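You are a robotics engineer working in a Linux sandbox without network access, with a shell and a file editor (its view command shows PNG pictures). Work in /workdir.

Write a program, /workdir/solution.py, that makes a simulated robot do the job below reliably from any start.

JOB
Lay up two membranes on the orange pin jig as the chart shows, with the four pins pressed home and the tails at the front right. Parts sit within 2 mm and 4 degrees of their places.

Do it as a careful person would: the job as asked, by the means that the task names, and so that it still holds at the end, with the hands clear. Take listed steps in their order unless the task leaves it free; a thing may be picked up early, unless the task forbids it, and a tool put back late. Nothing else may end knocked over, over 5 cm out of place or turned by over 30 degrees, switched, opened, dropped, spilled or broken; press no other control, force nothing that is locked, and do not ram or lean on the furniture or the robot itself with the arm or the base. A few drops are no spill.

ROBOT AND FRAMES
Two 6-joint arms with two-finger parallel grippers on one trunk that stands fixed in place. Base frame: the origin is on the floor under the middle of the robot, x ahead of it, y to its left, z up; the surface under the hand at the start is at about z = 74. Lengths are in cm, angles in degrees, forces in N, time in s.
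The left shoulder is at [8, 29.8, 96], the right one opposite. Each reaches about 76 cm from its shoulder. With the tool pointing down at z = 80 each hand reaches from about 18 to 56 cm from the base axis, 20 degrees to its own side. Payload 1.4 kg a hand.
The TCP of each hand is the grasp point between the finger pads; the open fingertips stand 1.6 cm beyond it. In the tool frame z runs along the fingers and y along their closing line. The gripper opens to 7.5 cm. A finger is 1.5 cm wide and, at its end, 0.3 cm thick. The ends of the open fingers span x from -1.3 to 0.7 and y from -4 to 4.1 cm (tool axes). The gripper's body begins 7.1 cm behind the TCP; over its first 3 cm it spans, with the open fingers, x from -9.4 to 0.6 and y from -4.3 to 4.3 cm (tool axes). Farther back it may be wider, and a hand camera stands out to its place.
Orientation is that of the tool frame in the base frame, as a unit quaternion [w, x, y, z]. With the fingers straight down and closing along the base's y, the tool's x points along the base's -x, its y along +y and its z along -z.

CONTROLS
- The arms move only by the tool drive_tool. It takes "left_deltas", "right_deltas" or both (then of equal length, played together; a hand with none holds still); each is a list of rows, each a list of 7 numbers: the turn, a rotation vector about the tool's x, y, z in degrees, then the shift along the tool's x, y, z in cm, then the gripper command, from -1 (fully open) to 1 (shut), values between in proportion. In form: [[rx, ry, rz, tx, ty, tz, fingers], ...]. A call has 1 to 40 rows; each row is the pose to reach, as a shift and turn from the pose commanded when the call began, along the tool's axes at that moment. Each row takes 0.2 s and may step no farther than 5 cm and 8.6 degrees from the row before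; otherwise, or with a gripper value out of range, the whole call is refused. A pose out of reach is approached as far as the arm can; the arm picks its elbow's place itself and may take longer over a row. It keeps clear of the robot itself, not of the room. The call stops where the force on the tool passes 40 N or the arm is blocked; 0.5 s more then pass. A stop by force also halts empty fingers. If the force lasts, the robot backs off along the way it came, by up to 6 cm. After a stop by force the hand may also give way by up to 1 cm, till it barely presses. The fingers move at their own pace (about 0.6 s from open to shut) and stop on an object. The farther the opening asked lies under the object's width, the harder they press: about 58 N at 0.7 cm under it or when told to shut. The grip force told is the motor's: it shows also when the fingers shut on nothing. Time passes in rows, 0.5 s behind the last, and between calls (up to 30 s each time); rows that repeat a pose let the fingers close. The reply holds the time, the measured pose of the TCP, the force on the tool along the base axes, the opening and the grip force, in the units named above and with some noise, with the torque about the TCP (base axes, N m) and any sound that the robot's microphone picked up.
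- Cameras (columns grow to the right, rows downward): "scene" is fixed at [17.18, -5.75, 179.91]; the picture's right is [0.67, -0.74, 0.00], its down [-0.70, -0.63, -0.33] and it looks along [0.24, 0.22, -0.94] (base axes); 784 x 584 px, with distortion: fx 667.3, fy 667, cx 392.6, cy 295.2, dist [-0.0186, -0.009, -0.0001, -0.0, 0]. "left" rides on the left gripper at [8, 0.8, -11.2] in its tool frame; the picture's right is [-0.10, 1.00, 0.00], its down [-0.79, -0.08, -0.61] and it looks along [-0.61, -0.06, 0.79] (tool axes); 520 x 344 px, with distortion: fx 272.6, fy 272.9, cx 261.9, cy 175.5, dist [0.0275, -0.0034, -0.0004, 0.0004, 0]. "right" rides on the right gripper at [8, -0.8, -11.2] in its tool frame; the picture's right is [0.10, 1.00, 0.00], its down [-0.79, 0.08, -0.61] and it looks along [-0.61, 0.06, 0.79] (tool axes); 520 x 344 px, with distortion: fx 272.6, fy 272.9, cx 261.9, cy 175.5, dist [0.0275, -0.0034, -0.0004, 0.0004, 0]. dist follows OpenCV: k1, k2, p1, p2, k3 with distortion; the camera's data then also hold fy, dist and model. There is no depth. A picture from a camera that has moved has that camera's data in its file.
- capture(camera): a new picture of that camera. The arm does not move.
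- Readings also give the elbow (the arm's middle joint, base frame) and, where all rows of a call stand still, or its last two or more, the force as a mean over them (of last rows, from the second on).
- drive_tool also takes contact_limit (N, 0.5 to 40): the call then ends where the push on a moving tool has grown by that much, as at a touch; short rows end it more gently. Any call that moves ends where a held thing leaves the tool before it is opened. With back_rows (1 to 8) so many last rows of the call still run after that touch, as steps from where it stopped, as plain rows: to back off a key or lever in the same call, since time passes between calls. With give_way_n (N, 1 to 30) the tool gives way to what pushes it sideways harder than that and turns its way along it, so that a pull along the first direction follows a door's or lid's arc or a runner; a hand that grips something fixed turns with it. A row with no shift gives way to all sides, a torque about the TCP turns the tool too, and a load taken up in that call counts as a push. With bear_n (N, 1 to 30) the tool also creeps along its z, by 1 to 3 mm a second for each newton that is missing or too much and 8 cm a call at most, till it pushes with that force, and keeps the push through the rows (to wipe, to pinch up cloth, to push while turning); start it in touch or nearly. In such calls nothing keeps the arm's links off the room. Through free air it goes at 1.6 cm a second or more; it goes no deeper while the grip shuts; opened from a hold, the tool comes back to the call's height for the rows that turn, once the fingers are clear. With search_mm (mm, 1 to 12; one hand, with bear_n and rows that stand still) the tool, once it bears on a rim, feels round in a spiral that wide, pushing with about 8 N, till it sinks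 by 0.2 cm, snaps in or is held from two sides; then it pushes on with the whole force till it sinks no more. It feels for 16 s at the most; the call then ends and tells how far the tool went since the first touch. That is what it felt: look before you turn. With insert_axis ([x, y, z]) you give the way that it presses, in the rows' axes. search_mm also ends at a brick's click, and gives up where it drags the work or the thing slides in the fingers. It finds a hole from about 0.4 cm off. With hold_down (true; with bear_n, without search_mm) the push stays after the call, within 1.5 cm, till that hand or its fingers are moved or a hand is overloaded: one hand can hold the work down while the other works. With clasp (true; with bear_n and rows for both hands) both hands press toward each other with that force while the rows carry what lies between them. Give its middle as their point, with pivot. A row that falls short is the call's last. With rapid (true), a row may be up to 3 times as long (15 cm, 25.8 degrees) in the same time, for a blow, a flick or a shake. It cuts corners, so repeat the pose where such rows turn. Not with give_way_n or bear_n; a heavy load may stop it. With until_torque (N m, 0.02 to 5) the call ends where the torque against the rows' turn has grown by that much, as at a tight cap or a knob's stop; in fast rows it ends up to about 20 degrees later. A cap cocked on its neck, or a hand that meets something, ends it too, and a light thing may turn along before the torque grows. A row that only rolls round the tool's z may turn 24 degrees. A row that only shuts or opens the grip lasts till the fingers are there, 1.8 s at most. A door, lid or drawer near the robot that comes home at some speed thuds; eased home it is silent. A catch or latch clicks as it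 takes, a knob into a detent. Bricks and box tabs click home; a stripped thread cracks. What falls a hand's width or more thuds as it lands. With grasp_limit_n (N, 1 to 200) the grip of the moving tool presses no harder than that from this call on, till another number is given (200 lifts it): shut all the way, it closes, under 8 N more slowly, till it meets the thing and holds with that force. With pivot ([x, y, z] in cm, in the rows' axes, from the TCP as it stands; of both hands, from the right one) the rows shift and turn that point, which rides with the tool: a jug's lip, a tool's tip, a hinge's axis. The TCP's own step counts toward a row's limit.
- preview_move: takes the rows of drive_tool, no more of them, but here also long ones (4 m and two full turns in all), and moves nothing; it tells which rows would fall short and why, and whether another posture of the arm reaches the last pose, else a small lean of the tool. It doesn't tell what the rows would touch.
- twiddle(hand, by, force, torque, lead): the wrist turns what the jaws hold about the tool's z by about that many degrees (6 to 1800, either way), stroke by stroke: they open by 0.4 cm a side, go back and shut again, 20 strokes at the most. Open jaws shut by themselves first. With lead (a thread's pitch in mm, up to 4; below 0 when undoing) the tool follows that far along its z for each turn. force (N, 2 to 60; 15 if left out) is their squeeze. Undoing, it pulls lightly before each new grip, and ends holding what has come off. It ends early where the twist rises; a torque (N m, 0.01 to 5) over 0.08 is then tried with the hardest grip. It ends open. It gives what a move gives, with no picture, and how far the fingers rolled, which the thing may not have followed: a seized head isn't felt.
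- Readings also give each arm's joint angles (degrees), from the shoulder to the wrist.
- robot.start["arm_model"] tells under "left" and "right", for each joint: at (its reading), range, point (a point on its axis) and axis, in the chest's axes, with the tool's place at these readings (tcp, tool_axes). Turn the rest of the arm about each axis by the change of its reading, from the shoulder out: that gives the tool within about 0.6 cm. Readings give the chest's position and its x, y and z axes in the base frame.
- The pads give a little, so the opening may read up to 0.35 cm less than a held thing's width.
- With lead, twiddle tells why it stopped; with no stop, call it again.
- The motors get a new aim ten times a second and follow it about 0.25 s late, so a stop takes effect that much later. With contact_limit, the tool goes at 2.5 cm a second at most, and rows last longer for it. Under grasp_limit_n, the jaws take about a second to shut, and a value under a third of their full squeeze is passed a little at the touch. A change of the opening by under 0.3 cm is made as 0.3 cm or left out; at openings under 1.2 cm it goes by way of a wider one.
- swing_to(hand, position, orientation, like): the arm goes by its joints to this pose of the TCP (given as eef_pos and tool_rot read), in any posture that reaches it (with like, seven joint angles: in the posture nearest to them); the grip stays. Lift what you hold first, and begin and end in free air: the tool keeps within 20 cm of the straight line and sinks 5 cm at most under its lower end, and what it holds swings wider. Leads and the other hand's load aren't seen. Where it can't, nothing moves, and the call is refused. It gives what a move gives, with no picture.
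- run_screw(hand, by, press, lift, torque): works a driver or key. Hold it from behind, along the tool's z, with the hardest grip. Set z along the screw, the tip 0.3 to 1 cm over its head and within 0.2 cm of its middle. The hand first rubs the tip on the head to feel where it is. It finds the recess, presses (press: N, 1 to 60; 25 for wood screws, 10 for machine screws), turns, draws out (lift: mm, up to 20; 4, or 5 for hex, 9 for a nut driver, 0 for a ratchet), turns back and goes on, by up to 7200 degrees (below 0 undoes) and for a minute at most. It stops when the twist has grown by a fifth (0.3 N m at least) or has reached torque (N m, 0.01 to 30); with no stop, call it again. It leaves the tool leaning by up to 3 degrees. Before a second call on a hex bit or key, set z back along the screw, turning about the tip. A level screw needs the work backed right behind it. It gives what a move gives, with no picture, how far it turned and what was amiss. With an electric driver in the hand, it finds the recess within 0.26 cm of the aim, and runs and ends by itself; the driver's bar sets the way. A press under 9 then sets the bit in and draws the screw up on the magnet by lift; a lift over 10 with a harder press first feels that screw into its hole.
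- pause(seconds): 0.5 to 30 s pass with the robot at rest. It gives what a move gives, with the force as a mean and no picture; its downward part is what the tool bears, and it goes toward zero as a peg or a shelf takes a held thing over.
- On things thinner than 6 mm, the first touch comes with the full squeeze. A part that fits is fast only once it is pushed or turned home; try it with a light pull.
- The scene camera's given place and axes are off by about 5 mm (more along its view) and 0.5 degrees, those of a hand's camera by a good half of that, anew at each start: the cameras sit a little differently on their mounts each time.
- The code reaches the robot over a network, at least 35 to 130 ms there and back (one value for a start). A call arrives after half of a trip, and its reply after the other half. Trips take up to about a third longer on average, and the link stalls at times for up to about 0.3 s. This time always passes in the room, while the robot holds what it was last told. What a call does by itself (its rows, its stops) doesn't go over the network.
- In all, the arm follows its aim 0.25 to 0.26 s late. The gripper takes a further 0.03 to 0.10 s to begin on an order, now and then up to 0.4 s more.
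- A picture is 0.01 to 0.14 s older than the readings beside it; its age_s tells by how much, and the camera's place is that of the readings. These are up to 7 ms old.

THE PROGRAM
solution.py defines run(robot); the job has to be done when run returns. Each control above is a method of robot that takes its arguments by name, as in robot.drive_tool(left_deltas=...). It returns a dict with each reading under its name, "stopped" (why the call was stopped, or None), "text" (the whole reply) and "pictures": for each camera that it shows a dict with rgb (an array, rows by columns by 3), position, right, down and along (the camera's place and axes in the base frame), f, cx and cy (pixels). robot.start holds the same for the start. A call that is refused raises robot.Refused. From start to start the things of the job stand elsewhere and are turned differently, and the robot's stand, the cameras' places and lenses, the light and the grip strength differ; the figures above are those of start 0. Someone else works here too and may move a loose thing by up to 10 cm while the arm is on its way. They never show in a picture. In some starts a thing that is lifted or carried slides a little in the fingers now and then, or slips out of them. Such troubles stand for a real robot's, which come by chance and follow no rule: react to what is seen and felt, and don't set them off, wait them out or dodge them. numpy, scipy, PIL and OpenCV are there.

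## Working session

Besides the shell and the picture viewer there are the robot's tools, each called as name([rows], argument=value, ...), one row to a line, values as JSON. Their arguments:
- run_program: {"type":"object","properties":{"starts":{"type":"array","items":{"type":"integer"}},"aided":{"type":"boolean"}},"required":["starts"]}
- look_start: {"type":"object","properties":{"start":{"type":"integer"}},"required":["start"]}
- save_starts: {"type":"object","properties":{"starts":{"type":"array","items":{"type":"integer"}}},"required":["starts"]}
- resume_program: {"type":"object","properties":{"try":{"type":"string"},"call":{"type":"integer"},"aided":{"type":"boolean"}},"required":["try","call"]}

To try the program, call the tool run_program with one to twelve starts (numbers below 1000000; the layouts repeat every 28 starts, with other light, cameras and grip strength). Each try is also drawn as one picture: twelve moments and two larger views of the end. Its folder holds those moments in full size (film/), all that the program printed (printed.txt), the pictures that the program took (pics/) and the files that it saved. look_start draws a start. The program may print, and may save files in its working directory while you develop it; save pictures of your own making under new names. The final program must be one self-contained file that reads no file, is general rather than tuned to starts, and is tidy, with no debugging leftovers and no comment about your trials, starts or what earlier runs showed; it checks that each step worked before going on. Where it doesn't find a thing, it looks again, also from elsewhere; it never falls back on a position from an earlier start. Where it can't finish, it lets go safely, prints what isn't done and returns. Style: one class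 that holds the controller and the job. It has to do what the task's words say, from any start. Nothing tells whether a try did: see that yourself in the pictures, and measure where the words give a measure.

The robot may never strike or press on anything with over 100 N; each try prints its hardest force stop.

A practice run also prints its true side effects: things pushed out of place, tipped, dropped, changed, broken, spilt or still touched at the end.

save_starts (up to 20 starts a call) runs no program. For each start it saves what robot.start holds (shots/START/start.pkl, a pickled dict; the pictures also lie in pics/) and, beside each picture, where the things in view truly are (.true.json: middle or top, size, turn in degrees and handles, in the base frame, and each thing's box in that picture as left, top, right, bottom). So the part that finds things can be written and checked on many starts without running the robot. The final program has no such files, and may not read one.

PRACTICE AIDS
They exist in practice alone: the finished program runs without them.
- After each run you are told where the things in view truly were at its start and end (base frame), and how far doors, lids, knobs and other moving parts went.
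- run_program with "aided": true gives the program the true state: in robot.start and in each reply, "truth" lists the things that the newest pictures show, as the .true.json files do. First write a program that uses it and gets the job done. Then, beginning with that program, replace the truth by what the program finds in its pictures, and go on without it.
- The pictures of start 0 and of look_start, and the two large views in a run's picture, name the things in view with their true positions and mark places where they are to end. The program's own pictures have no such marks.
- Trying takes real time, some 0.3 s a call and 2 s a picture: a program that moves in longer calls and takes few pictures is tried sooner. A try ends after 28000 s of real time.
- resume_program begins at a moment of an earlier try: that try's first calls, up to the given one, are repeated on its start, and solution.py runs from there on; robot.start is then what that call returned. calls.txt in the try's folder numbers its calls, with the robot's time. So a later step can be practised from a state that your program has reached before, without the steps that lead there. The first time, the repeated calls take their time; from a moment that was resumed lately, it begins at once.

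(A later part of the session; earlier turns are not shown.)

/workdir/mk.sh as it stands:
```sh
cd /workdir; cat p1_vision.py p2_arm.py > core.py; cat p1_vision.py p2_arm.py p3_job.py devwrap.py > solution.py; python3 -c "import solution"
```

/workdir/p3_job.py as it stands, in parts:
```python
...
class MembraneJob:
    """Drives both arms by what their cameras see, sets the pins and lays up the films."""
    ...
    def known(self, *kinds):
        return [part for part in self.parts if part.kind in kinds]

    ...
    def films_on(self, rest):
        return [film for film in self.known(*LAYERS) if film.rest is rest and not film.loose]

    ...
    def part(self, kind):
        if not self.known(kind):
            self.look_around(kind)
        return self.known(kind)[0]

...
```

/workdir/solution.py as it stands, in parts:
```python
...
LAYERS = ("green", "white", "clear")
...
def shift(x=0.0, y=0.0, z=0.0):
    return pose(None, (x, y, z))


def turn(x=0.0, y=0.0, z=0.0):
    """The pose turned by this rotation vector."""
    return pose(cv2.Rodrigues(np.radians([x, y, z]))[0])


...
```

```bash
cd /workdir && cat > moved.py <<'EOF'

# ---- practice only: the program's belief about a part is shifted while the arm is on its way to it
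_approach=MembraneJob.approach; _travel=MembraneJob.travel
def _rng(self):
    if not hasattr(self,'rng2'):
        self.rng2=np.random.default_rng(int(self.robot.start['pictures']['scene']['f']*10)+@SEED@); self.pending=None; self.count=0
    return self.rng2
def _jog(self,part):
    g=_rng(self); d=shift(*(g.uniform(4,10)*turn(z=g.uniform(0,360))[:2,0]))
    group=[part]
    if part.kind in LAYERS and not part.loose: group=[part.rest]+self.films_on(part.rest)
    c=group[0].frame[:3,3]; d=d@shift(*c)@turn(z=g.uniform(-12,12))@shift(*-c)
    plan=None
    for p in group: p.frame=d@p.frame
    self.note('jogged',part.kind,(d@shift(*c))[:2,3]-c[:2])
_plan_pin=MembraneJob.plan_pin; _plan_layer=MembraneJob.plan_layer
def plan_pin(self,bush):
    g=_rng(self)
    if g.random()<0.3 and self.count<2: self.count+=1; _jog(self,self.part('block' if g.random()<0.6 else 'jig'))
    return _plan_pin(self,bush)
def plan_layer(self,kind):
    g=_rng(self)
    if g.random()<0.3 and self.count<4 and self.known(kind):
        self.count+=1; _jog(self,self.known(kind)[g.integers(len(self.known(kind)))] if g.random()<0.7 else self.part('jig'))
    return _plan_layer(self,kind)
MembraneJob.plan_pin=plan_pin; MembraneJob.plan_layer=plan_layer
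EOF
cat > mkm.sh <<'EOF'
cd /workdir; sh mk.sh; sed "s/@SEED@/$1/" moved.py >> solution.py; python3 -c "import solution"
EOF
sh mkm.sh 1; sed -n 1002,1270p p3_job.py | grep -v "self.note("
```

```text
    def half(self, index):
        return self.part("jig").frame @ shift(*HALVES[index])

    def waiting(self, kind):
        """The halves on which a film of this kind comes next."""
        return [index for index, count in enumerate(self.laid) if count == LAYERS.index(kind)]

    def plan_lean(self, hand, place, grip):
        """The cost of the best lean of a film, held by `grip`, over a place, and that lean as a pose."""
        best = (np.inf, np.eye(4))
        for cost, roll, pitch in LEANS:
            lean = shift(y=HOLES[0][1]) @ turn(roll, pitch) @ shift(y=-HOLES[0][1])
            cost += 8 * max(0.0, dip(lean @ grip) - 1.3)
            if cost < best[0] and abs((lean @ grip)[2, 1]) < 0.27:
                cost += self.strain(hand, [place @ shift(z=height) @ lean @ grip for height in (1, 3)], FILM_GAP)
                best = min(best, (cost, lean), key=lambda entry: entry[0])
        return best

    def plan_grip(self, hand, film, frame, grips, onward):
        """The easiest of these grips on a film at this pose; `onward` gives the cost of what follows a grip."""
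        best = SimpleNamespace(cost=np.inf, film=film)
        for cost, x, depth, heading, pitch, roll in grips:
            if cost >= best.cost:
                break
            y, width = (TAIL_Y, TAIL_WIDTH) if x > 9 else (0, FILM_WIDTH)
            tool, gap = frame @ shift(y=y) @ grip_pose(x, 0, heading, pitch, roll), width + FILM_PLAY
            cost += self.strain(hand, [shift(z=height) @ tool for height in (-depth, 1.5)], gap)
            cost += 2 * max(0, film.tried.count(x) - 1)
            if cost >= best.cost or x > EXTENTS[film.kind][1]:
                continue
            rooms = np.minimum(self.room(tool, width, 0.1, film), self.room(tool, gap, 0.1, film) + 0.25)
            grounded, sink = rooms.min() < depth + 0.1, min(depth, *rooms)
            grip = shift(y=y) @ grip_pose(x, -sink, heading, pitch, roll)
            bites = -apply(grip, [(0, side * width / 2, 1.6) for side in (-1, 1)])[:, 2]
            if bites.min() < (-0.2 if grounded else 0.25):
                continue
            hovering = np.minimum(0.3 - bites, rooms - sink - 0.15).max()   # neither under the edge nor on the ground
            cost += grounded + 20 * np.clip(hovering, 0, 0.3)
            if bites.min() < 0.25:          # a film that is pinched by the very tips has to be balanced
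                cost += 1 + abs(x) + 6 * self.snags(tool, width)
            cost += 3 * (self.room(tool, gap, 0.8, film).min() < sink - 0.6)
            cost += onward(grip) if cost < best.cost else 0
            if cost < best.cost:
                best = SimpleNamespace(cost=cost, film=film, hand=hand, grip=grip, grounded=grounded,
                                       x=x, y=y, width=width)
                best.text = (x, round(float(sink), 2), heading, pitch, roll, bool(grounded))  # dev
        return best

    def snags(self, tool, width):
        """Whether a fingertip that shuts on a film of this width runs into the edge of a laid one."""
        tips = [(0, side * gap / 2, 1.6) for gap in (width + FILM_PLAY + 0.4, width - 0.4) for side in (-1, 1)]
        over = [covers("white", apply(inv(self.half(index)) @ tool, tips).T) for index in np.flatnonzero(self.laid)]
        return any((shut & ~wide).any() for wide, shut in np.reshape(over, (-1, 2, 2)))

    def plan_film(self, hand, film, index, frame):
        """The easiest grip with which a hand can take a film from this pose to a half of the jig."""
        far = max(distance(place, hand.shoulder) for place in (frame, self.half(index))) > 70
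        grips = [] if far or self.cover(film, frame) else LOOSE_GRIPS if film.loose else FILM_GRIPS
        plan = self.plan_grip(hand, film, frame, grips, lambda grip: self.plan_lean(hand, self.half(index), grip)[0])
        plan.index = index
        return plan

    def cover(self, film, frame):
        """The other film, if any, that hangs over a film at this pose."""
        for other in self.known(*LAYERS):
            points = apply(inv(other.frame) @ frame, FILM_POINTS).T
            if other is not film and (covers("white", points, -0.2) & (points[2] < -0.7)).sum() > 3:
                return other
        return None

    def plan_layer(self, kind):
        """The plan for the film of this kind that is to be laid next."""
        def plan(film, index):
            frame = self.settled(film, film.frame, 0.4 * film.loose)
            return min((self.plan_film(hand, film, index, frame) for hand in self.hands), key=lambda plan: plan.cost)

        def effort(plan):
            hand = self.hands[int(plan.film.frame[1, 3] < self.half(0)[1, 3])]
            return plan.cost if np.isfinite(plan.cost) else 100 + distance(hand.shoulder, self.half(plan.index))

        choices = [[plan(film, index) for film, index in zip(self.known(kind), order)]
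                   for order in itertools.permutations(self.waiting(kind))]
        plans = min(choices, key=lambda plans: sum(map(effort, plans)))
        return min(plans, key=lambda plan: (not plan.film.loose, plan.cost))

    def take_film(self, plan):
        """Grip a film by its long edges.  Where it lies on something, the fingertips slide over that."""
        hand, film = plan.hand, plan.film
        film.misses += 1
        film.tried.append(plan.x)
        if not self.approach(hand, film, shift(z=0.35 * plan.grounded) @ plan.grip, plan.width + FILM_PLAY):
            return
        if plan.grounded:
            self.shut_on_ground(hand, plan.width - FILM_STOP, FILM_SQUEEZE)
        else:
            self.drive(hand, width=plan.width - FILM_STOP, wait=3, grasp_limit_n=FILM_SQUEEZE)
        if not self.holds(hand, film.kind):
            self.let_go(hand, plan.width + FILM_PLAY)
            film.loose = True
            self.look_at(hand, film)
            return
        self.forget(film)
        frame = inv(self.tool(hand)) @ film.frame
        frame = shift(y=-(frame @ shift(inv(frame)[0, 3], plan.y))[1, 3]) @ frame
        hand.load = SimpleNamespace(kind=film.kind, frame=frame, origin=self.tool(hand))
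        self.see(hand)

    def thread_film(self, hand, index):
        """Line the held film up over a half and lower its holes onto the pins."""
        jig, film = self.part("jig"), hand.load

        def over(height):
            lean = self.plan_lean(hand, self.half(index), inv(film.frame))[1]
            return self.half(index) @ shift(z=height) @ lean @ inv(film.frame)

        def look():
            if hand.load and self.measure(hand, jig):
                return holes_off(inv(self.half(index)) @ self.tool(hand) @ film.frame)
            return None

        self.travel(hand, over(CARRY_Z - PLATE_Z + 1))
        for attempt in range(TRIES):
            off = look()
            if off is None or off.aside > 4:
                return False
            if off.aside > 0.15 + 0.02 * attempt or off.lower > 3.1:
                self.drive(hand, over(2.7), step=1.5, wait=1)
                continue
            low = max(0.6, dip(shift(z=-PLATE_Z) @ over(0)) + 0.2)
            for _ in range(2):
                self.drive(hand, over(low), step=0.5, wait=1)
                off = look()
                if off is None:
                    return False
                if off.aside > 0.35 or off.upper < low + 0.3:
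                    break
            if off.aside < 0.35 and off.upper < max(1.85, low + 0.3):
                return True
            self.rise(hand, 2.3)
        return False

    def is_laid(self, view, film, index):
        """Whether the picture shows this film flat on the pins of a half, rather than perched on them."""
        kind, place = film.kind, self.part("jig").frame @ laid_pose(film.kind, index)
        fit = track(view, inv(view.pose) @ place, MODELS[kind], (3, 3, 2, 0.5, 0.5, 0.5), signed=False)
        if not (fit and kind_fits(view, fit.frame, kind) and tail_tint(view, fit.frame, kind) > TINTED):
            return False
        off, other = holes_off(inv(place) @ view.pose @ fit.frame), None
        if kind == "clear":         # the fit may be that of the spacer under it
            self.hide_others(view, film)
            yaws = np.arange(-20, 21, 4.0)
            other = find(view, kind, place @ shift(z=1), (4, 4), yaws, MODELS[kind], 20, signed=False)
            film.frame = view.pose @ other.frame if other else film.frame
        laid = fit.fit > (0.5 if kind == "clear" else 0.72) and off.aside < 0.45 and off.upper < 0.8 and not other
        return laid

    def check_film(self, hand, film):
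        """Look at a film that has left the hand.  It joins a stack if it lies flat on the pins."""
        for index in self.waiting(film.kind):
            for heading in (90, 60, 120) if distance(film.frame, self.half(index)) < 4 else ():
                jig, spot = self.part("jig"), self.half(index) @ shift(1.9, -2.5)
                view = self.view_of(hand, spot, wrap(heading - bearing(hand.arm, spot)), 12)
                view = view if self.measure(hand, jig, view) else self.look_at(hand, jig)
                if view and self.is_laid(view, film, index):
                    self.laid[index] += 1
                    self.forget(film)
                    return True
        self.look_at(hand, film)
        return False

    def lay_film(self, kind):
        """Bring one film of this kind onto a half that waits for it."""
        for _ in range(3 * TRIES):
            for hand, index in itertools.product(self.hands, self.waiting(kind)):       # a lost one may be on the jig
                if self.lacking(kind) > 0 and self.check_film(hand, self.add(kind, self.half(index), loose=True)):
                    return
            if self.lacking(kind) > 0:
                self.look_around(kind)
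            plan = self.plan_layer(kind)
            if self.ease(plan):
                continue
            if not np.isfinite(plan.cost):
                break
            hand = plan.hand
            self.take_film(plan)
            if hand.load:
                self.rise(hand, 2)
            for _ in range(3):
                if hand.load and self.thread_film(hand, plan.index):
                    self.let_go(hand, 6.6)
                elif hand.load:
                    self.look_at(hand, self.part("jig"))
            self.put_down(hand)
            if any(film.loose and self.check_film(hand, film) for film in self.known(kind)):
                return
        raise RuntimeError(f"a {kind} film could not be laid")

    # ------------------------------------------------------------ the whole job

    def prepare(self):
        """Find everything, and let each hand learn its error from the jig."""
        self.look_around("jig", "block", *LAYERS)
        for green in self.known("green"):
            films = [min(self.known(kind), key=lambda film: distance(film.frame, green.frame)) for kind in LAYERS]
            middle = np.median([(inv(green.frame) @ film.frame)[1, 3] for film in films])
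            rest = self.add("rest", green.frame @ shift(y=RIB_PITCH * round(middle / RIB_PITCH)))
            for film in films:
                place = inv(rest.frame) @ film.frame
                film.rib = level(0, RIB_PITCH * round(place[1, 3] / RIB_PITCH), 0, 180 * (place[0, 0] < 0))
                film.rest, film.loose = rest, distance(place, film.rib) > 6
            self.follow(green)
        for hand in self.hands[::-1]:
            for _ in range(3):
                if self.look_at(hand, self.part("jig")):
                    break
        self.wall = max(self.wall, apply(self.part("jig").frame, footprint("jig"))[:, 0].max() + 2)
        self.front = min(apply(part.frame, footprint(part.kind))[:, 0].min() for part in self.known("block", "rest"))

    def jig_is_turned(self):
        return abs(wrap(yaw_of(self.part("jig").frame) - JIG_YAW)) > 25

    def work(self):
        """The steps of the chart."""
        self.prepare()
        for index in range(len(BUSHES)):
            self.set_pin(index)
        if self.jig_is_turned():
            self.turn_jig()
        for kind in LAYERS:
            while self.waiting(kind):
                self.lay_film(kind)
        if self.jig_is_turned():
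            self.push_jig(level(*self.part("jig").frame[:3, 3], JIG_YAW))

    def left_to_do(self):
        """What the job still lacks, in words."""
        counts = {"pins to press home": len(BUSHES) - len(self.pins)}
        counts.update({f"{kind} films to lay": sum(count <= layer for count in self.laid)
                       for layer, kind in enumerate(LAYERS)})
        turning = ["the jig to turn"] if self.known("jig") and self.jig_is_turned() else []
        return [f"{what}: {count}" for what, count in counts.items() if count] + turning

    def run(self):
        """Do the job.  However it ends, set down what the hands hold and take them clear."""
        steps = [self.work] + [partial(step, hand) for step in (self.put_down, self.park) for hand in self.hands]
        for step in steps:
            try:
                step()
            except Exception as trouble:
                print("Stopped:", trouble)
                import traceback; traceback.print_exc(file=sys.stdout)  # dev
        remaining = self.left_to_do()
        print("Not done: " + "; ".join(remaining) if remaining else "Done: both membranes are laid up.")


def run(robot):
    MembraneJob(robot).run()
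```

run_program(starts=[171,172,173,174,175,176], aided=true)

```text
start 171: the program ran to its end; ended at 454 s after 337 calls; force stops 0; side effects: none; picture: runs/062_start171/film.png
truly, at the start (base frame, cm): pin jig middle [43.5, 9.0, 74.6], turned -90.0 degrees; clear keypad film middle [29.4, 36.8, 76.0], turned -89.0 degrees; green keypad film middle [38.4, 36.9, 76.0], turned -89.0 degrees; white spacer film middle [47.4, 39.0, 76.0], turned -89.0 degrees; white spacer film middle [36.1, -18.6, 76.0], turned -103.0 degrees; clear keypad film middle [44.4, -22.5, 76.0], turned -103.0 degrees; green keypad film middle [53.2, -24.6, 76.0], turned -103.0 degrees; register pin middle [29.2, 17.0, 75.7], turned -87.0 degrees; register pin middle [29.3, 13.6, 75.7], turned -87.0 degrees; register pin middle [29.5, 10.2, 75.7], turned -87.0 degrees; register pin middle [29.7, 6.8, 75.7], turned -87.0 degrees; film rest middle [44.9, -20.7, 75.0], turned -103.0 degrees; pin block middle [29.4, 11.9, 74.6], turned -87.0 degrees; film rest middle [38.4, 38.8, 75.0], turned -89.0 degrees
truly, at the end (base frame, cm): pin jig middle [42.4, 5.3, 74.6], turned -89.0 degrees; clear keypad film middle [46.6, 4.6, 75.4], turned -90.0 degrees; green keypad film middle [46.6, 4.6, 75.2], turned -90.0 degrees; white spacer film middle [38.1, 6.5, 75.3], turned -90.0 degrees; white spacer film middle [46.5, 6.5, 75.3], turned -90.0 degrees; clear keypad film middle [38.2, 4.5, 75.4], turned -90.0 degrees; green keypad film middle [38.1, 4.6, 75.2], turned -90.0 degrees; register pin middle [39.4, 14.3, 75.7], turned -60.0 degrees; register pin middle [39.5, -1.4, 75.7], turned -77.0 degrees; register pin middle [47.9, -1.4, 75.7], turned -76.0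 degrees; register pin middle [47.8, 14.4, 75.7], turned -57.0 degrees; film rest middle [38.4, 38.8, 75.0], turned -89.0 degrees; film rest middle [44.9, -20.7, 75.0], turned -103.0 degrees; door lever middle [3.9, 77.2, 102.1], turned to -0.0 degrees (shut 0.0, open 40.0)
truly, parts that move: door lever turns from 0 (shut) to 40 (open) degrees: -0 at the start, -0 to -0 on the way, -0 at the end

start 172: the program ran to its end; ended at 320 s after 263 calls; force stops 0; side effects: none; picture: runs/062_start172/film.png
truly, at the start (base frame, cm): pin jig middle [38.5, 19.0, 74.6], turned -90.0 degrees; clear keypad film middle [24.3, 49.3, 76.0], turned -107.0 degrees; green keypad film middle [32.9, 46.7, 76.0], turned -107.0 degrees; white spacer film middle [42.1, 45.9, 76.0], turned -107.0 degrees; white spacer film middle [33.4, -5.7, 76.0], turned -90.0 degrees; clear keypad film middle [42.4, -7.6, 76.0], turned -90.0 degrees; green keypad film middle [51.4, -7.5, 76.0], turned -90.0 degrees; register pin middle [23.8, 12.6, 75.7], turned -87.0 degrees; register pin middle [24.0, 9.2, 75.7], turned -87.0 degrees; register pin middle [24.2, 5.9, 75.7], turned -87.0 degrees; register pin middle [24.4, 2.5, 75.7], turned -87.0 degrees; pin block middle [24.1, 7.5, 74.6], turned -87.0 degrees; film rest middle [33.5, 48.5, 75.0], turned -107.0 degrees; digital scale middle [54.8, -65.0, 96.9], turned -90.0 degrees; lay-up chart middle [66.3, 14.9, 87.3], turned -89.0 degrees; film rest middle [42.4, -5.7, 75.0], turned -90.0 degrees
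truly, at the end (base frame, cm): pin jig middle [38.4, 19.0, 74.6], turned -90.0 degrees; clear keypad film middle [42.6, 18.2, 75.4], turned -90.0 degrees; green keypad film middle [42.6, 18.3, 75.2], turned -90.0 degrees; white spacer film middle [42.6, 20.1, 75.3], turned -90.0 degrees; white spacer film middle [34.3, 20.2, 75.3], turned -90.0 degrees; clear keypad film middle [34.3, 18.3, 75.4], turned -90.0 degrees; green keypad film middle [34.3, 18.3, 75.2], turned -90.0 degrees; register pin middle [43.9, 12.3, 75.7], turned -36.0 degrees; register pin middle [35.6, 28.1, 75.7], turned -11.0 degrees; register pin middle [35.5, 12.3, 75.7], turned -33.0 degrees; register pin middle [43.9, 28.1, 75.7], turned -18.0 degrees; film rest middle [33.5, 48.5, 75.0], turned -107.0 degrees; digital scale middle [54.8, -65.0, 96.9], turned -90.0 degrees; pin block middle [24.0, 7.5, 74.6], turned -87.0 degrees
truly, parts that move: top tool chest drawer slides from 0 (shut) to 375 (open) mm: 0 at the start, 0 to 0 on the way, 0 at the end

start 173: the program ran to its end; ended at 334 s after 279 calls; force stops 0; side effects: none; picture: runs/062_start173/film.png
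truly, at the start (base frame, cm): pin jig middle [43.5, 9.0, 74.6], turned -90.0 degrees; clear keypad film middle [30.3, 38.9, 76.0], turned -104.0 degrees; green keypad film middle [39.0, 36.7, 76.0], turned -104.0 degrees; white spacer film middle [48.2, 36.4, 76.0], turned -104.0 degrees; white spacer film middle [41.0, -21.4, 76.0], turned -97.0 degrees; clear keypad film middle [49.7, -24.3, 76.0], turned -97.0 degrees; green keypad film middle [58.7, -25.4, 76.0], turned -97.0 degrees; register pin middle [28.6, 13.2, 75.7], turned -82.0 degrees; register pin middle [29.0, 9.8, 75.7], turned -82.0 degrees; register pin middle [29.5, 6.5, 75.7], turned -82.0 degrees; register pin middle [29.9, 3.1, 75.7], turned -82.0 degrees; pin block middle [29.3, 8.2, 74.6], turned -82.0 degrees; film rest middle [39.5, 38.6, 75.0], turned -104.0 degrees; lay-up chart middle [70.0, 14.4, 87.3], turned -94.0 degrees; film rest middle [50.0, -22.4, 75.0], turned -97.0 degrees
truly, at the end (base frame, cm): pin jig middle [43.6, 9.0, 74.6], turned -90.0 degrees; clear keypad film middle [47.8, 8.2, 75.4], turned -90.0 degrees; green keypad film middle [47.8, 8.2, 75.2], turned -90.0 degrees; white spacer film middle [47.9, 10.2, 75.3], turned -90.0 degrees; white spacer film middle [39.5, 10.2, 75.3], turned -90.0 degrees; clear keypad film middle [39.4, 8.2, 75.4], turned -90.0 degrees; green keypad film middle [39.4, 8.3, 75.2], turned -90.0 degrees; register pin middle [40.7, 2.3, 75.7], turned -68.0 degrees; register pin middle [49.2, 18.0, 75.7], turned -58.0 degrees; register pin middle [49.1, 2.2, 75.7], turned -71.0 degrees; register pin middle [40.7, 18.1, 75.7], turned -68.0 degrees; film rest middle [39.5, 38.6, 75.0], turned -104.0 degrees; film rest middle [47.7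, -23.4, 75.0], turned -96.0 degrees; pin block middle [29.2, 8.2, 74.6], turned -82.0 degrees

start 174: the program ran to its end; ended at 392 s after 278 calls; force stops 0; side effects: none; picture: runs/062_start174/film.png
truly, at the start (base frame, cm): pin jig middle [43.5, 14.0, 74.6], turned -90.0 degrees; clear keypad film middle [33.2, 44.3, 76.0], turned -89.0 degrees; green keypad film middle [42.2, 44.5, 76.0], turned -89.0 degrees; white spacer film middle [51.1, 46.5, 76.0], turned -89.0 degrees; white spacer film middle [34.5, -20.9, 76.0], turned -64.0 degrees; clear keypad film middle [43.4, -18.7, 76.0], turned -64.0 degrees; green keypad film middle [51.5, -14.8, 76.0], turned -64.0 degrees; register pin middle [28.5, 17.7, 75.7], turned -98.0 degrees; register pin middle [28.0, 14.3, 75.7], turned -98.0 degrees; register pin middle [27.6, 10.9, 75.7], turned -98.0 degrees; register pin middle [27.1, 7.5, 75.7], turned -98.0 degrees; pin block middle [27.8, 12.6, 74.6], turned -98.0 degrees; film rest middle [42.6, -17.0, 75.0], turned -64.0 degrees; film rest middle [42.2, 46.4, 75.0], turned -89.0 degrees; lay-up chart middle [70.8, 15.6, 87.3], turned -91.0 degrees
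truly, at the end (base frame, cm): pin jig middle [43.5, 14.0, 74.6], turned -90.0 degrees; clear keypad film middle [47.8, 13.3, 75.4], turned -90.0 degrees; green keypad film middle [47.7, 13.2, 75.2], turned -90.0 degrees; white spacer film middle [47.7, 15.2, 75.3], turned -90.0 degrees; white spacer film middle [39.3, 15.2, 75.3], turned -90.0 degrees; clear keypad film middle [39.3, 13.2, 75.4], turned -90.0 degrees; green keypad film middle [39.3, 13.3, 75.2], turned -90.0 degrees; register pin middle [49.0, 7.3, 75.7], turned -79.0 degrees; register pin middle [49.0, 23.1, 75.7], turned -55.0 degrees; register pin middle [40.6, 23.1, 75.7], turned -52.0 degrees; register pin middle [40.6, 7.3, 75.7], turned -76.0 degrees; film rest middle [42.2, 46.4, 75.0], turned -89.0 degrees; pin block middle [27.6, 12.6, 74.6], turned -98.0 degrees; film rest middle [42.6, -17.0, 75.0], turned -64.0 degrees; digital scale middle [59.8, -70.0, 96.9], turned -90.0 degrees

start 175: the program ran to its end; ended at 389 s after 326 calls; force stops 0; side effects: none; picture: runs/062_start175/film.png
truly, at the start (base frame, cm): pin jig middle [48.5, 9.0, 74.6], turned -90.0 degrees; clear keypad film middle [34.6, 42.4, 76.0], turned -118.0 degrees; green keypad film middle [42.5, 38.1, 76.0], turned -118.0 degrees; white spacer film middle [51.3, 35.5, 76.0], turned -118.0 degrees; white spacer film middle [36.9, -19.1, 76.0], turned -92.0 degrees; clear keypad film middle [45.8, -21.3, 76.0], turned -92.0 degrees; green keypad film middle [54.8, -21.7, 76.0], turned -92.0 degrees; register pin middle [33.3, 16.1, 75.7], turned -102.0 degrees; register pin middle [32.6, 12.8, 75.7], turned -102.0 degrees; register pin middle [31.9, 9.4, 75.7], turned -102.0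 degrees; register pin middle [31.3, 6.1, 75.7], turned -102.0 degrees; pin block middle [32.3, 11.1, 74.6], turned -102.0 degrees; film rest middle [43.4, 39.8, 75.0], turned -118.0 degrees; film rest middle [45.9, -19.4, 75.0], turned -92.0 degrees; lay-up chart middle [72.6, 11.0, 87.3], turned -82.0 degrees
truly, at the end (base frame, cm): pin jig middle [52.0, 11.2, 74.6], turned -86.0 degrees; clear keypad film middle [56.2, 10.7, 75.4], turned -86.0 degrees; green keypad film middle [56.2, 10.7, 75.2], turned -86.0 degrees; white spacer film middle [56.1, 12.6, 75.3], turned -86.0 degrees; white spacer film middle [47.7, 12.1, 75.3], turned -86.0 degrees; clear keypad film middle [47.9, 10.2, 75.4], turned -87.0 degrees; green keypad film middle [47.8, 10.2, 75.2], turned -87.0 degrees; register pin middle [57.0, 20.6, 75.7], turned -100.0 degrees; register pin middle [58.0, 4.8, 75.7], turned -98.0 degrees; register pin middle [48.6, 20.1, 75.7], turned -107.0 degrees; register pin middle [49.5, 4.3, 75.7], turned -118.0 degrees; film rest middle [43.4, 39.8, 75.0], turned -118.0 degrees; film rest middle [45.9, -19.4, 75.0], turned -92.0 degrees; pin block middle [32.3, 11.2, 74.6], turned -102.0 degrees

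start 176: the program ran to its end; ended at 68 s after 24 calls; force stops 0; side effects: none; picture: runs/062_start176/film.png
truly, at the start (base frame, cm): pin jig middle [43.5, -1.0, 74.6], turned -90.0 degrees; clear keypad film middle [34.3, 27.7, 76.0], turned -101.0 degrees; green keypad film middle [43.1, 26.1, 76.0], turned -101.0 degrees; white spacer film middle [52.3, 26.3, 76.0], turned -101.0 degrees; white spacer film middle [28.7, -26.7, 76.0], turned -93.0 degrees; clear keypad film middle [37.6, -29.0, 76.0], turned -93.0 degrees; green keypad film middle [46.6, -29.5, 76.0], turned -93.0 degrees; register pin middle [30.8, 8.0, 75.7], turned -91.0 degrees; register pin middle [30.7, 4.6, 75.7], turned -91.0 degrees; register pin middle [30.7, 1.2, 75.7], turned -91.0 degrees; register pin middle [30.7, -2.2, 75.7], turned -91.0 degrees; pin block middle [30.7, 2.9, 74.6], turned -91.0 degrees; film rest middle [37.7, -27.1, 75.0], turned -93.0 degrees; film rest middle [43.5, 27.9, 75.0], turned -101.0 degrees; lay-up chart middle [69.9, -0.6, 87.3], turned -88.0 degrees
truly, at the end (base frame, cm): pin jig middle [43.5, -1.0, 74.6], turned -90.0 degrees; clear keypad film middle [34.3, 27.7, 76.0], turned -101.0 degrees; green keypad film middle [43.1, 26.1, 76.0], turned -101.0 degrees; white spacer film middle [52.3, 26.3, 76.0], turned -101.0 degrees; white spacer film middle [28.7, -26.7, 76.0], turned -93.0 degrees; clear keypad film middle [37.6, -29.0, 76.0], turned -93.0 degrees; green keypad film middle [46.6, -29.5, 76.0], turned -93.0 degrees; register pin middle [30.8, 8.0, 75.7], turned -91.0 degrees; register pin middle [30.7, 4.6, 75.7], turned -91.0 degrees; register pin middle [30.7, -2.2, 75.7], turned -91.0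 degrees; door lever middle [3.9, 67.2, 102.1], turned to -0.0 degrees (shut 0.0, open 40.0); film rest middle [37.7, -27.1, 75.0], turned -93.0 degrees; film rest middle [43.5, 27.9, 75.0], turned -101.0 degrees
truly, parts that move: door lever turns from 0 (shut) to 40 (open) degrees: -0 at the start, -0 to -0 on the way, -0 at the end
Stopped: could not find: clear
Not done: pins to press home: 4; green films to lay: 2; white films to lay: 2; clear films to lay: 2
```

```bash
cd /workdir; cat runs/062_start176/out.txt | head -60; ls runs/062_start176 runs/062_start176/pics | head -60; cat show.py; cat replay.py; cat t72.py
```

```text
3 survey jig None
3 survey white (np.float64(0.97), np.float64(1.0), array([ 28.45, -28.79,  76.13]), -93.06221197296563)
3 survey white (np.float64(0.63), np.float64(1.0), array([33.9 , 24.69, 76.39]), -100.46912146617369)
3 survey green (np.float64(0.8), np.float64(1.0), array([ 46.44, -29.22,  75.53]), -93.05356278554909)
3 survey green (np.float64(0.73), np.float64(1.0), array([43.15, 25.5 , 75.38]), -100.74610321313038)
3 survey clear (np.float64(0.67), np.float64(1.0), array([ 37.41, -29.09,  75.89]), -93.20158715540416)
3 survey clear (np.float64(0.3), np.float64(1.0), array([71.55, 27.31, 76.33]), -127.22311160238294)
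3 survey block (np.float64(0.82), np.float64(1.0), array([30.12, -0.75, 75.96]), 89.22459669868402)
5 survey jig (np.float64(1.0), np.float64(0.78), array([43.83, -1.49, 75.83]), -87.16192792623073)
5 survey clear (np.float64(0.36), np.float64(0.88), array([58.64, 10.23, 77.59]), -82.66344360454202)
7 survey clear (np.float64(0.38), np.float64(0.82), array([50.76, 24.59, 76.75]), -95.62612178713727)
10 survey clear (np.float64(0.52), np.float64(0.28), array([49.66, 19.46, 80.6 ]), -105.4987994587942)
12 survey clear (np.float64(0.47), np.float64(0.95), array([62.23, -7.59, 76.99]), -87.3200384018306)
15 survey clear (np.float64(0.45), np.float64(0.65), array([55.54, 27.57, 75.33]), -95.67764584333598)
17 survey clear (np.float64(0.44), np.float64(0.63), array([56.32, 24.14, 72.94]), -95.27979626436799)
20 survey clear None
22 survey clear (np.float64(0.48), np.float64(0.5), array([62.47, -9.5 , 76.7 ]), -83.29736951637462)
Stopped: could not find: clear
Traceback (most recent call last):
  File "solution.py", line 1894, in run
    step()
    ~~~~^^
  File "solution.py", line 1870, in work
    self.prepare()
    ~~~~~~~~~~~~^^
  File "solution.py", line 1848, in prepare
    self.look_around("jig", "block", *LAYERS)
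    ~~~~~~~~~~~~~~~~^^^^^^^^^^^^^^^^^^^^^^^^^
  File "solution.py", line 947, in look_around
    raise RuntimeError("could not find: " + ", ".join(lost))
RuntimeError: could not find: clear
Not done: pins to press home: 4; green films to lay: 2; white films to lay: 2; clear films to lay: 2
cpu 40
runs/062_start176:
calls.txt
film
film.png
log2.pkl
out.txt
pics
printed.txt
solution.py

runs/062_start176/pics:
000_left.json
000_left.png
000_right.json
000_right.png
000_scene.json
000_scene.png
004_scene.json
004_scene.png
007_left.json
007_left.png
010_left.json
010_left.png
014_right.json
014_right.png
017_right.json
017_right.png
021_left.json
021_left.png
024_left.json
024_left.png
028_right.json
028_right.png
031_right.json
031_right.png
034_scene.json
034_scene.png
# python3 show.py RUN[_START] cols scale [crop x0,y0,x1,y1] idx...
import sys,pickle,glob,numpy as np,cv2
def folder(run):
    a=str(run).split('_'); return glob.glob(f'/workdir/runs/{int(a[0]):03d}_start{a[1] if len(a)>1 else "*"}')[0]
def load(run,notes=False):
    L=pickle.load(open(folder(run)+'/log2.pkl','rb'))
    for n,k,r in L[0]:
        for p in r.get('pictures',{}).values(): p['rgb']=cv2.imdecode(p['rgb'],-1)
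    return L if notes else L[0]
def grid(ims,cols,out='/workdir/pics/a.png'):
    h=max(i.shape[0] for i in ims); w=max(i.shape[1] for i in ims)
    M=np.zeros((h*((len(ims)+cols-1)//cols),w*cols,3),np.uint8)
    for k,i in enumerate(ims): M[h*(k//cols):h*(k//cols)+i.shape[0],w*(k%cols):w*(k%cols)+i.shape[1]]=i
    cv2.imwrite(out,M[...,::-1])
if __name__=='__main__':
    L=load(sys.argv[1]); cols=int(sys.argv[2]); sc=float(sys.argv[3]); a=sys.argv[4:]; crop=None
    if ',' in a[0]: crop=list(map(int,a.pop(0).split(',')))
    ims=[]
    for i in a:
        if ':' in i: r,i=i.split(':'); L=load(r)
        i=int(i)
        while L[i][0]!='capture': i+=1
        im=np.array(list(L[i][2]['pictures'].values())[0]['rgb'])
        if crop: im=im[crop[1]:crop[3],crop[0]:crop[2]]
        im=cv2.resize(im,None,fx=sc,fy=sc,interpolation=cv2.INTER_CUBIC if sc>=1 else cv2.INTER_AREA); cv2.putText(im,str(i),(3,16),0,.55,(255,255,0),2); ims.append(im)
    grid(ims,cols)
import solution as S
from solution import *
from show import load, grid
class Stop(BaseException): pass
class Replay:
    Refused=type('Refused',(Exception,),{})
    def __init__(s,L,last): s.L=L; s.i=0; s.last=last; s.start=L[0][2]
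    def __getattr__(s,name):
        def call(**k):
            s.i+=1
            if s.i>s.last: raise Stop()
            assert s.L[s.i][0]==name,(s.i,name,s.L[s.i][0])
            return s.L[s.i][2]
        return call
def replay(run,last,hook=None,quiet=True):
    L=load(run); R=Replay(L,last); job=MembraneJob(R)
    job.note=(lambda *a:None) if quiet else (lambda *a:print(R.i,*a))
    if hook: hook(job,R)
    try: job.work()
    except Stop: pass
    return job,L
def draw(view,frame,model,col=(255,0,0),im=None,sc=2):
    if im is None: im=cv2.resize(view.rgb.astype(np.uint8),None,fx=sc,fy=sc,interpolation=cv2.INTER_CUBIC)
    for p in project(view,apply(frame,model[:,:3])): cv2.circle(im,tuple(int(round(x)) for x in (p+0.5)*sc-0.5),1,col,-1)
    return im
from replay import *
import pickle
calls=[]
f0=S.find
def hook(job,R):
    def f(view,kind,*a,**k):
        r=f0(view,kind,*a,**k)
        if kind=='block': calls.append((R.i,view.__class__(**{x:(y.copy() if hasattr(y,'copy') else y) for x,y in vars(view).items()}),a,r))
        return r
    S.find=f
replay('57_123',22,hook)
ims=[]
for i,view,a,r in calls:
    exp=inv(view.pose)@a[0]
    print(i,a[4:],r and (round(r.fit,2),r.hit.sum(),r.seen.sum(),round(r.score),np.array(r.share),(inv(exp)@r.frame)[:3,3],rotation_vector(inv(exp)@r.frame)))
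    pts=[(x,y,0) for x in np.linspace(-6.4,6.4,9) for y in (-1.5,1.5)]
    red,green,blue=colours_at(view,exp,pts).T
    print('    colours',np.median(green/red),np.median(red/blue),np.median(green),len(red))
    if i>=15 and (not ims or ims[-1][0]!=i):
        im=draw(view,exp,MODELS['block'],(255,0,0))
        if r: draw(view,r.frame,MODELS['block'],(0,255,255),im)
        ims.append((i,im))
grid([x[1] for x in ims],2)
```

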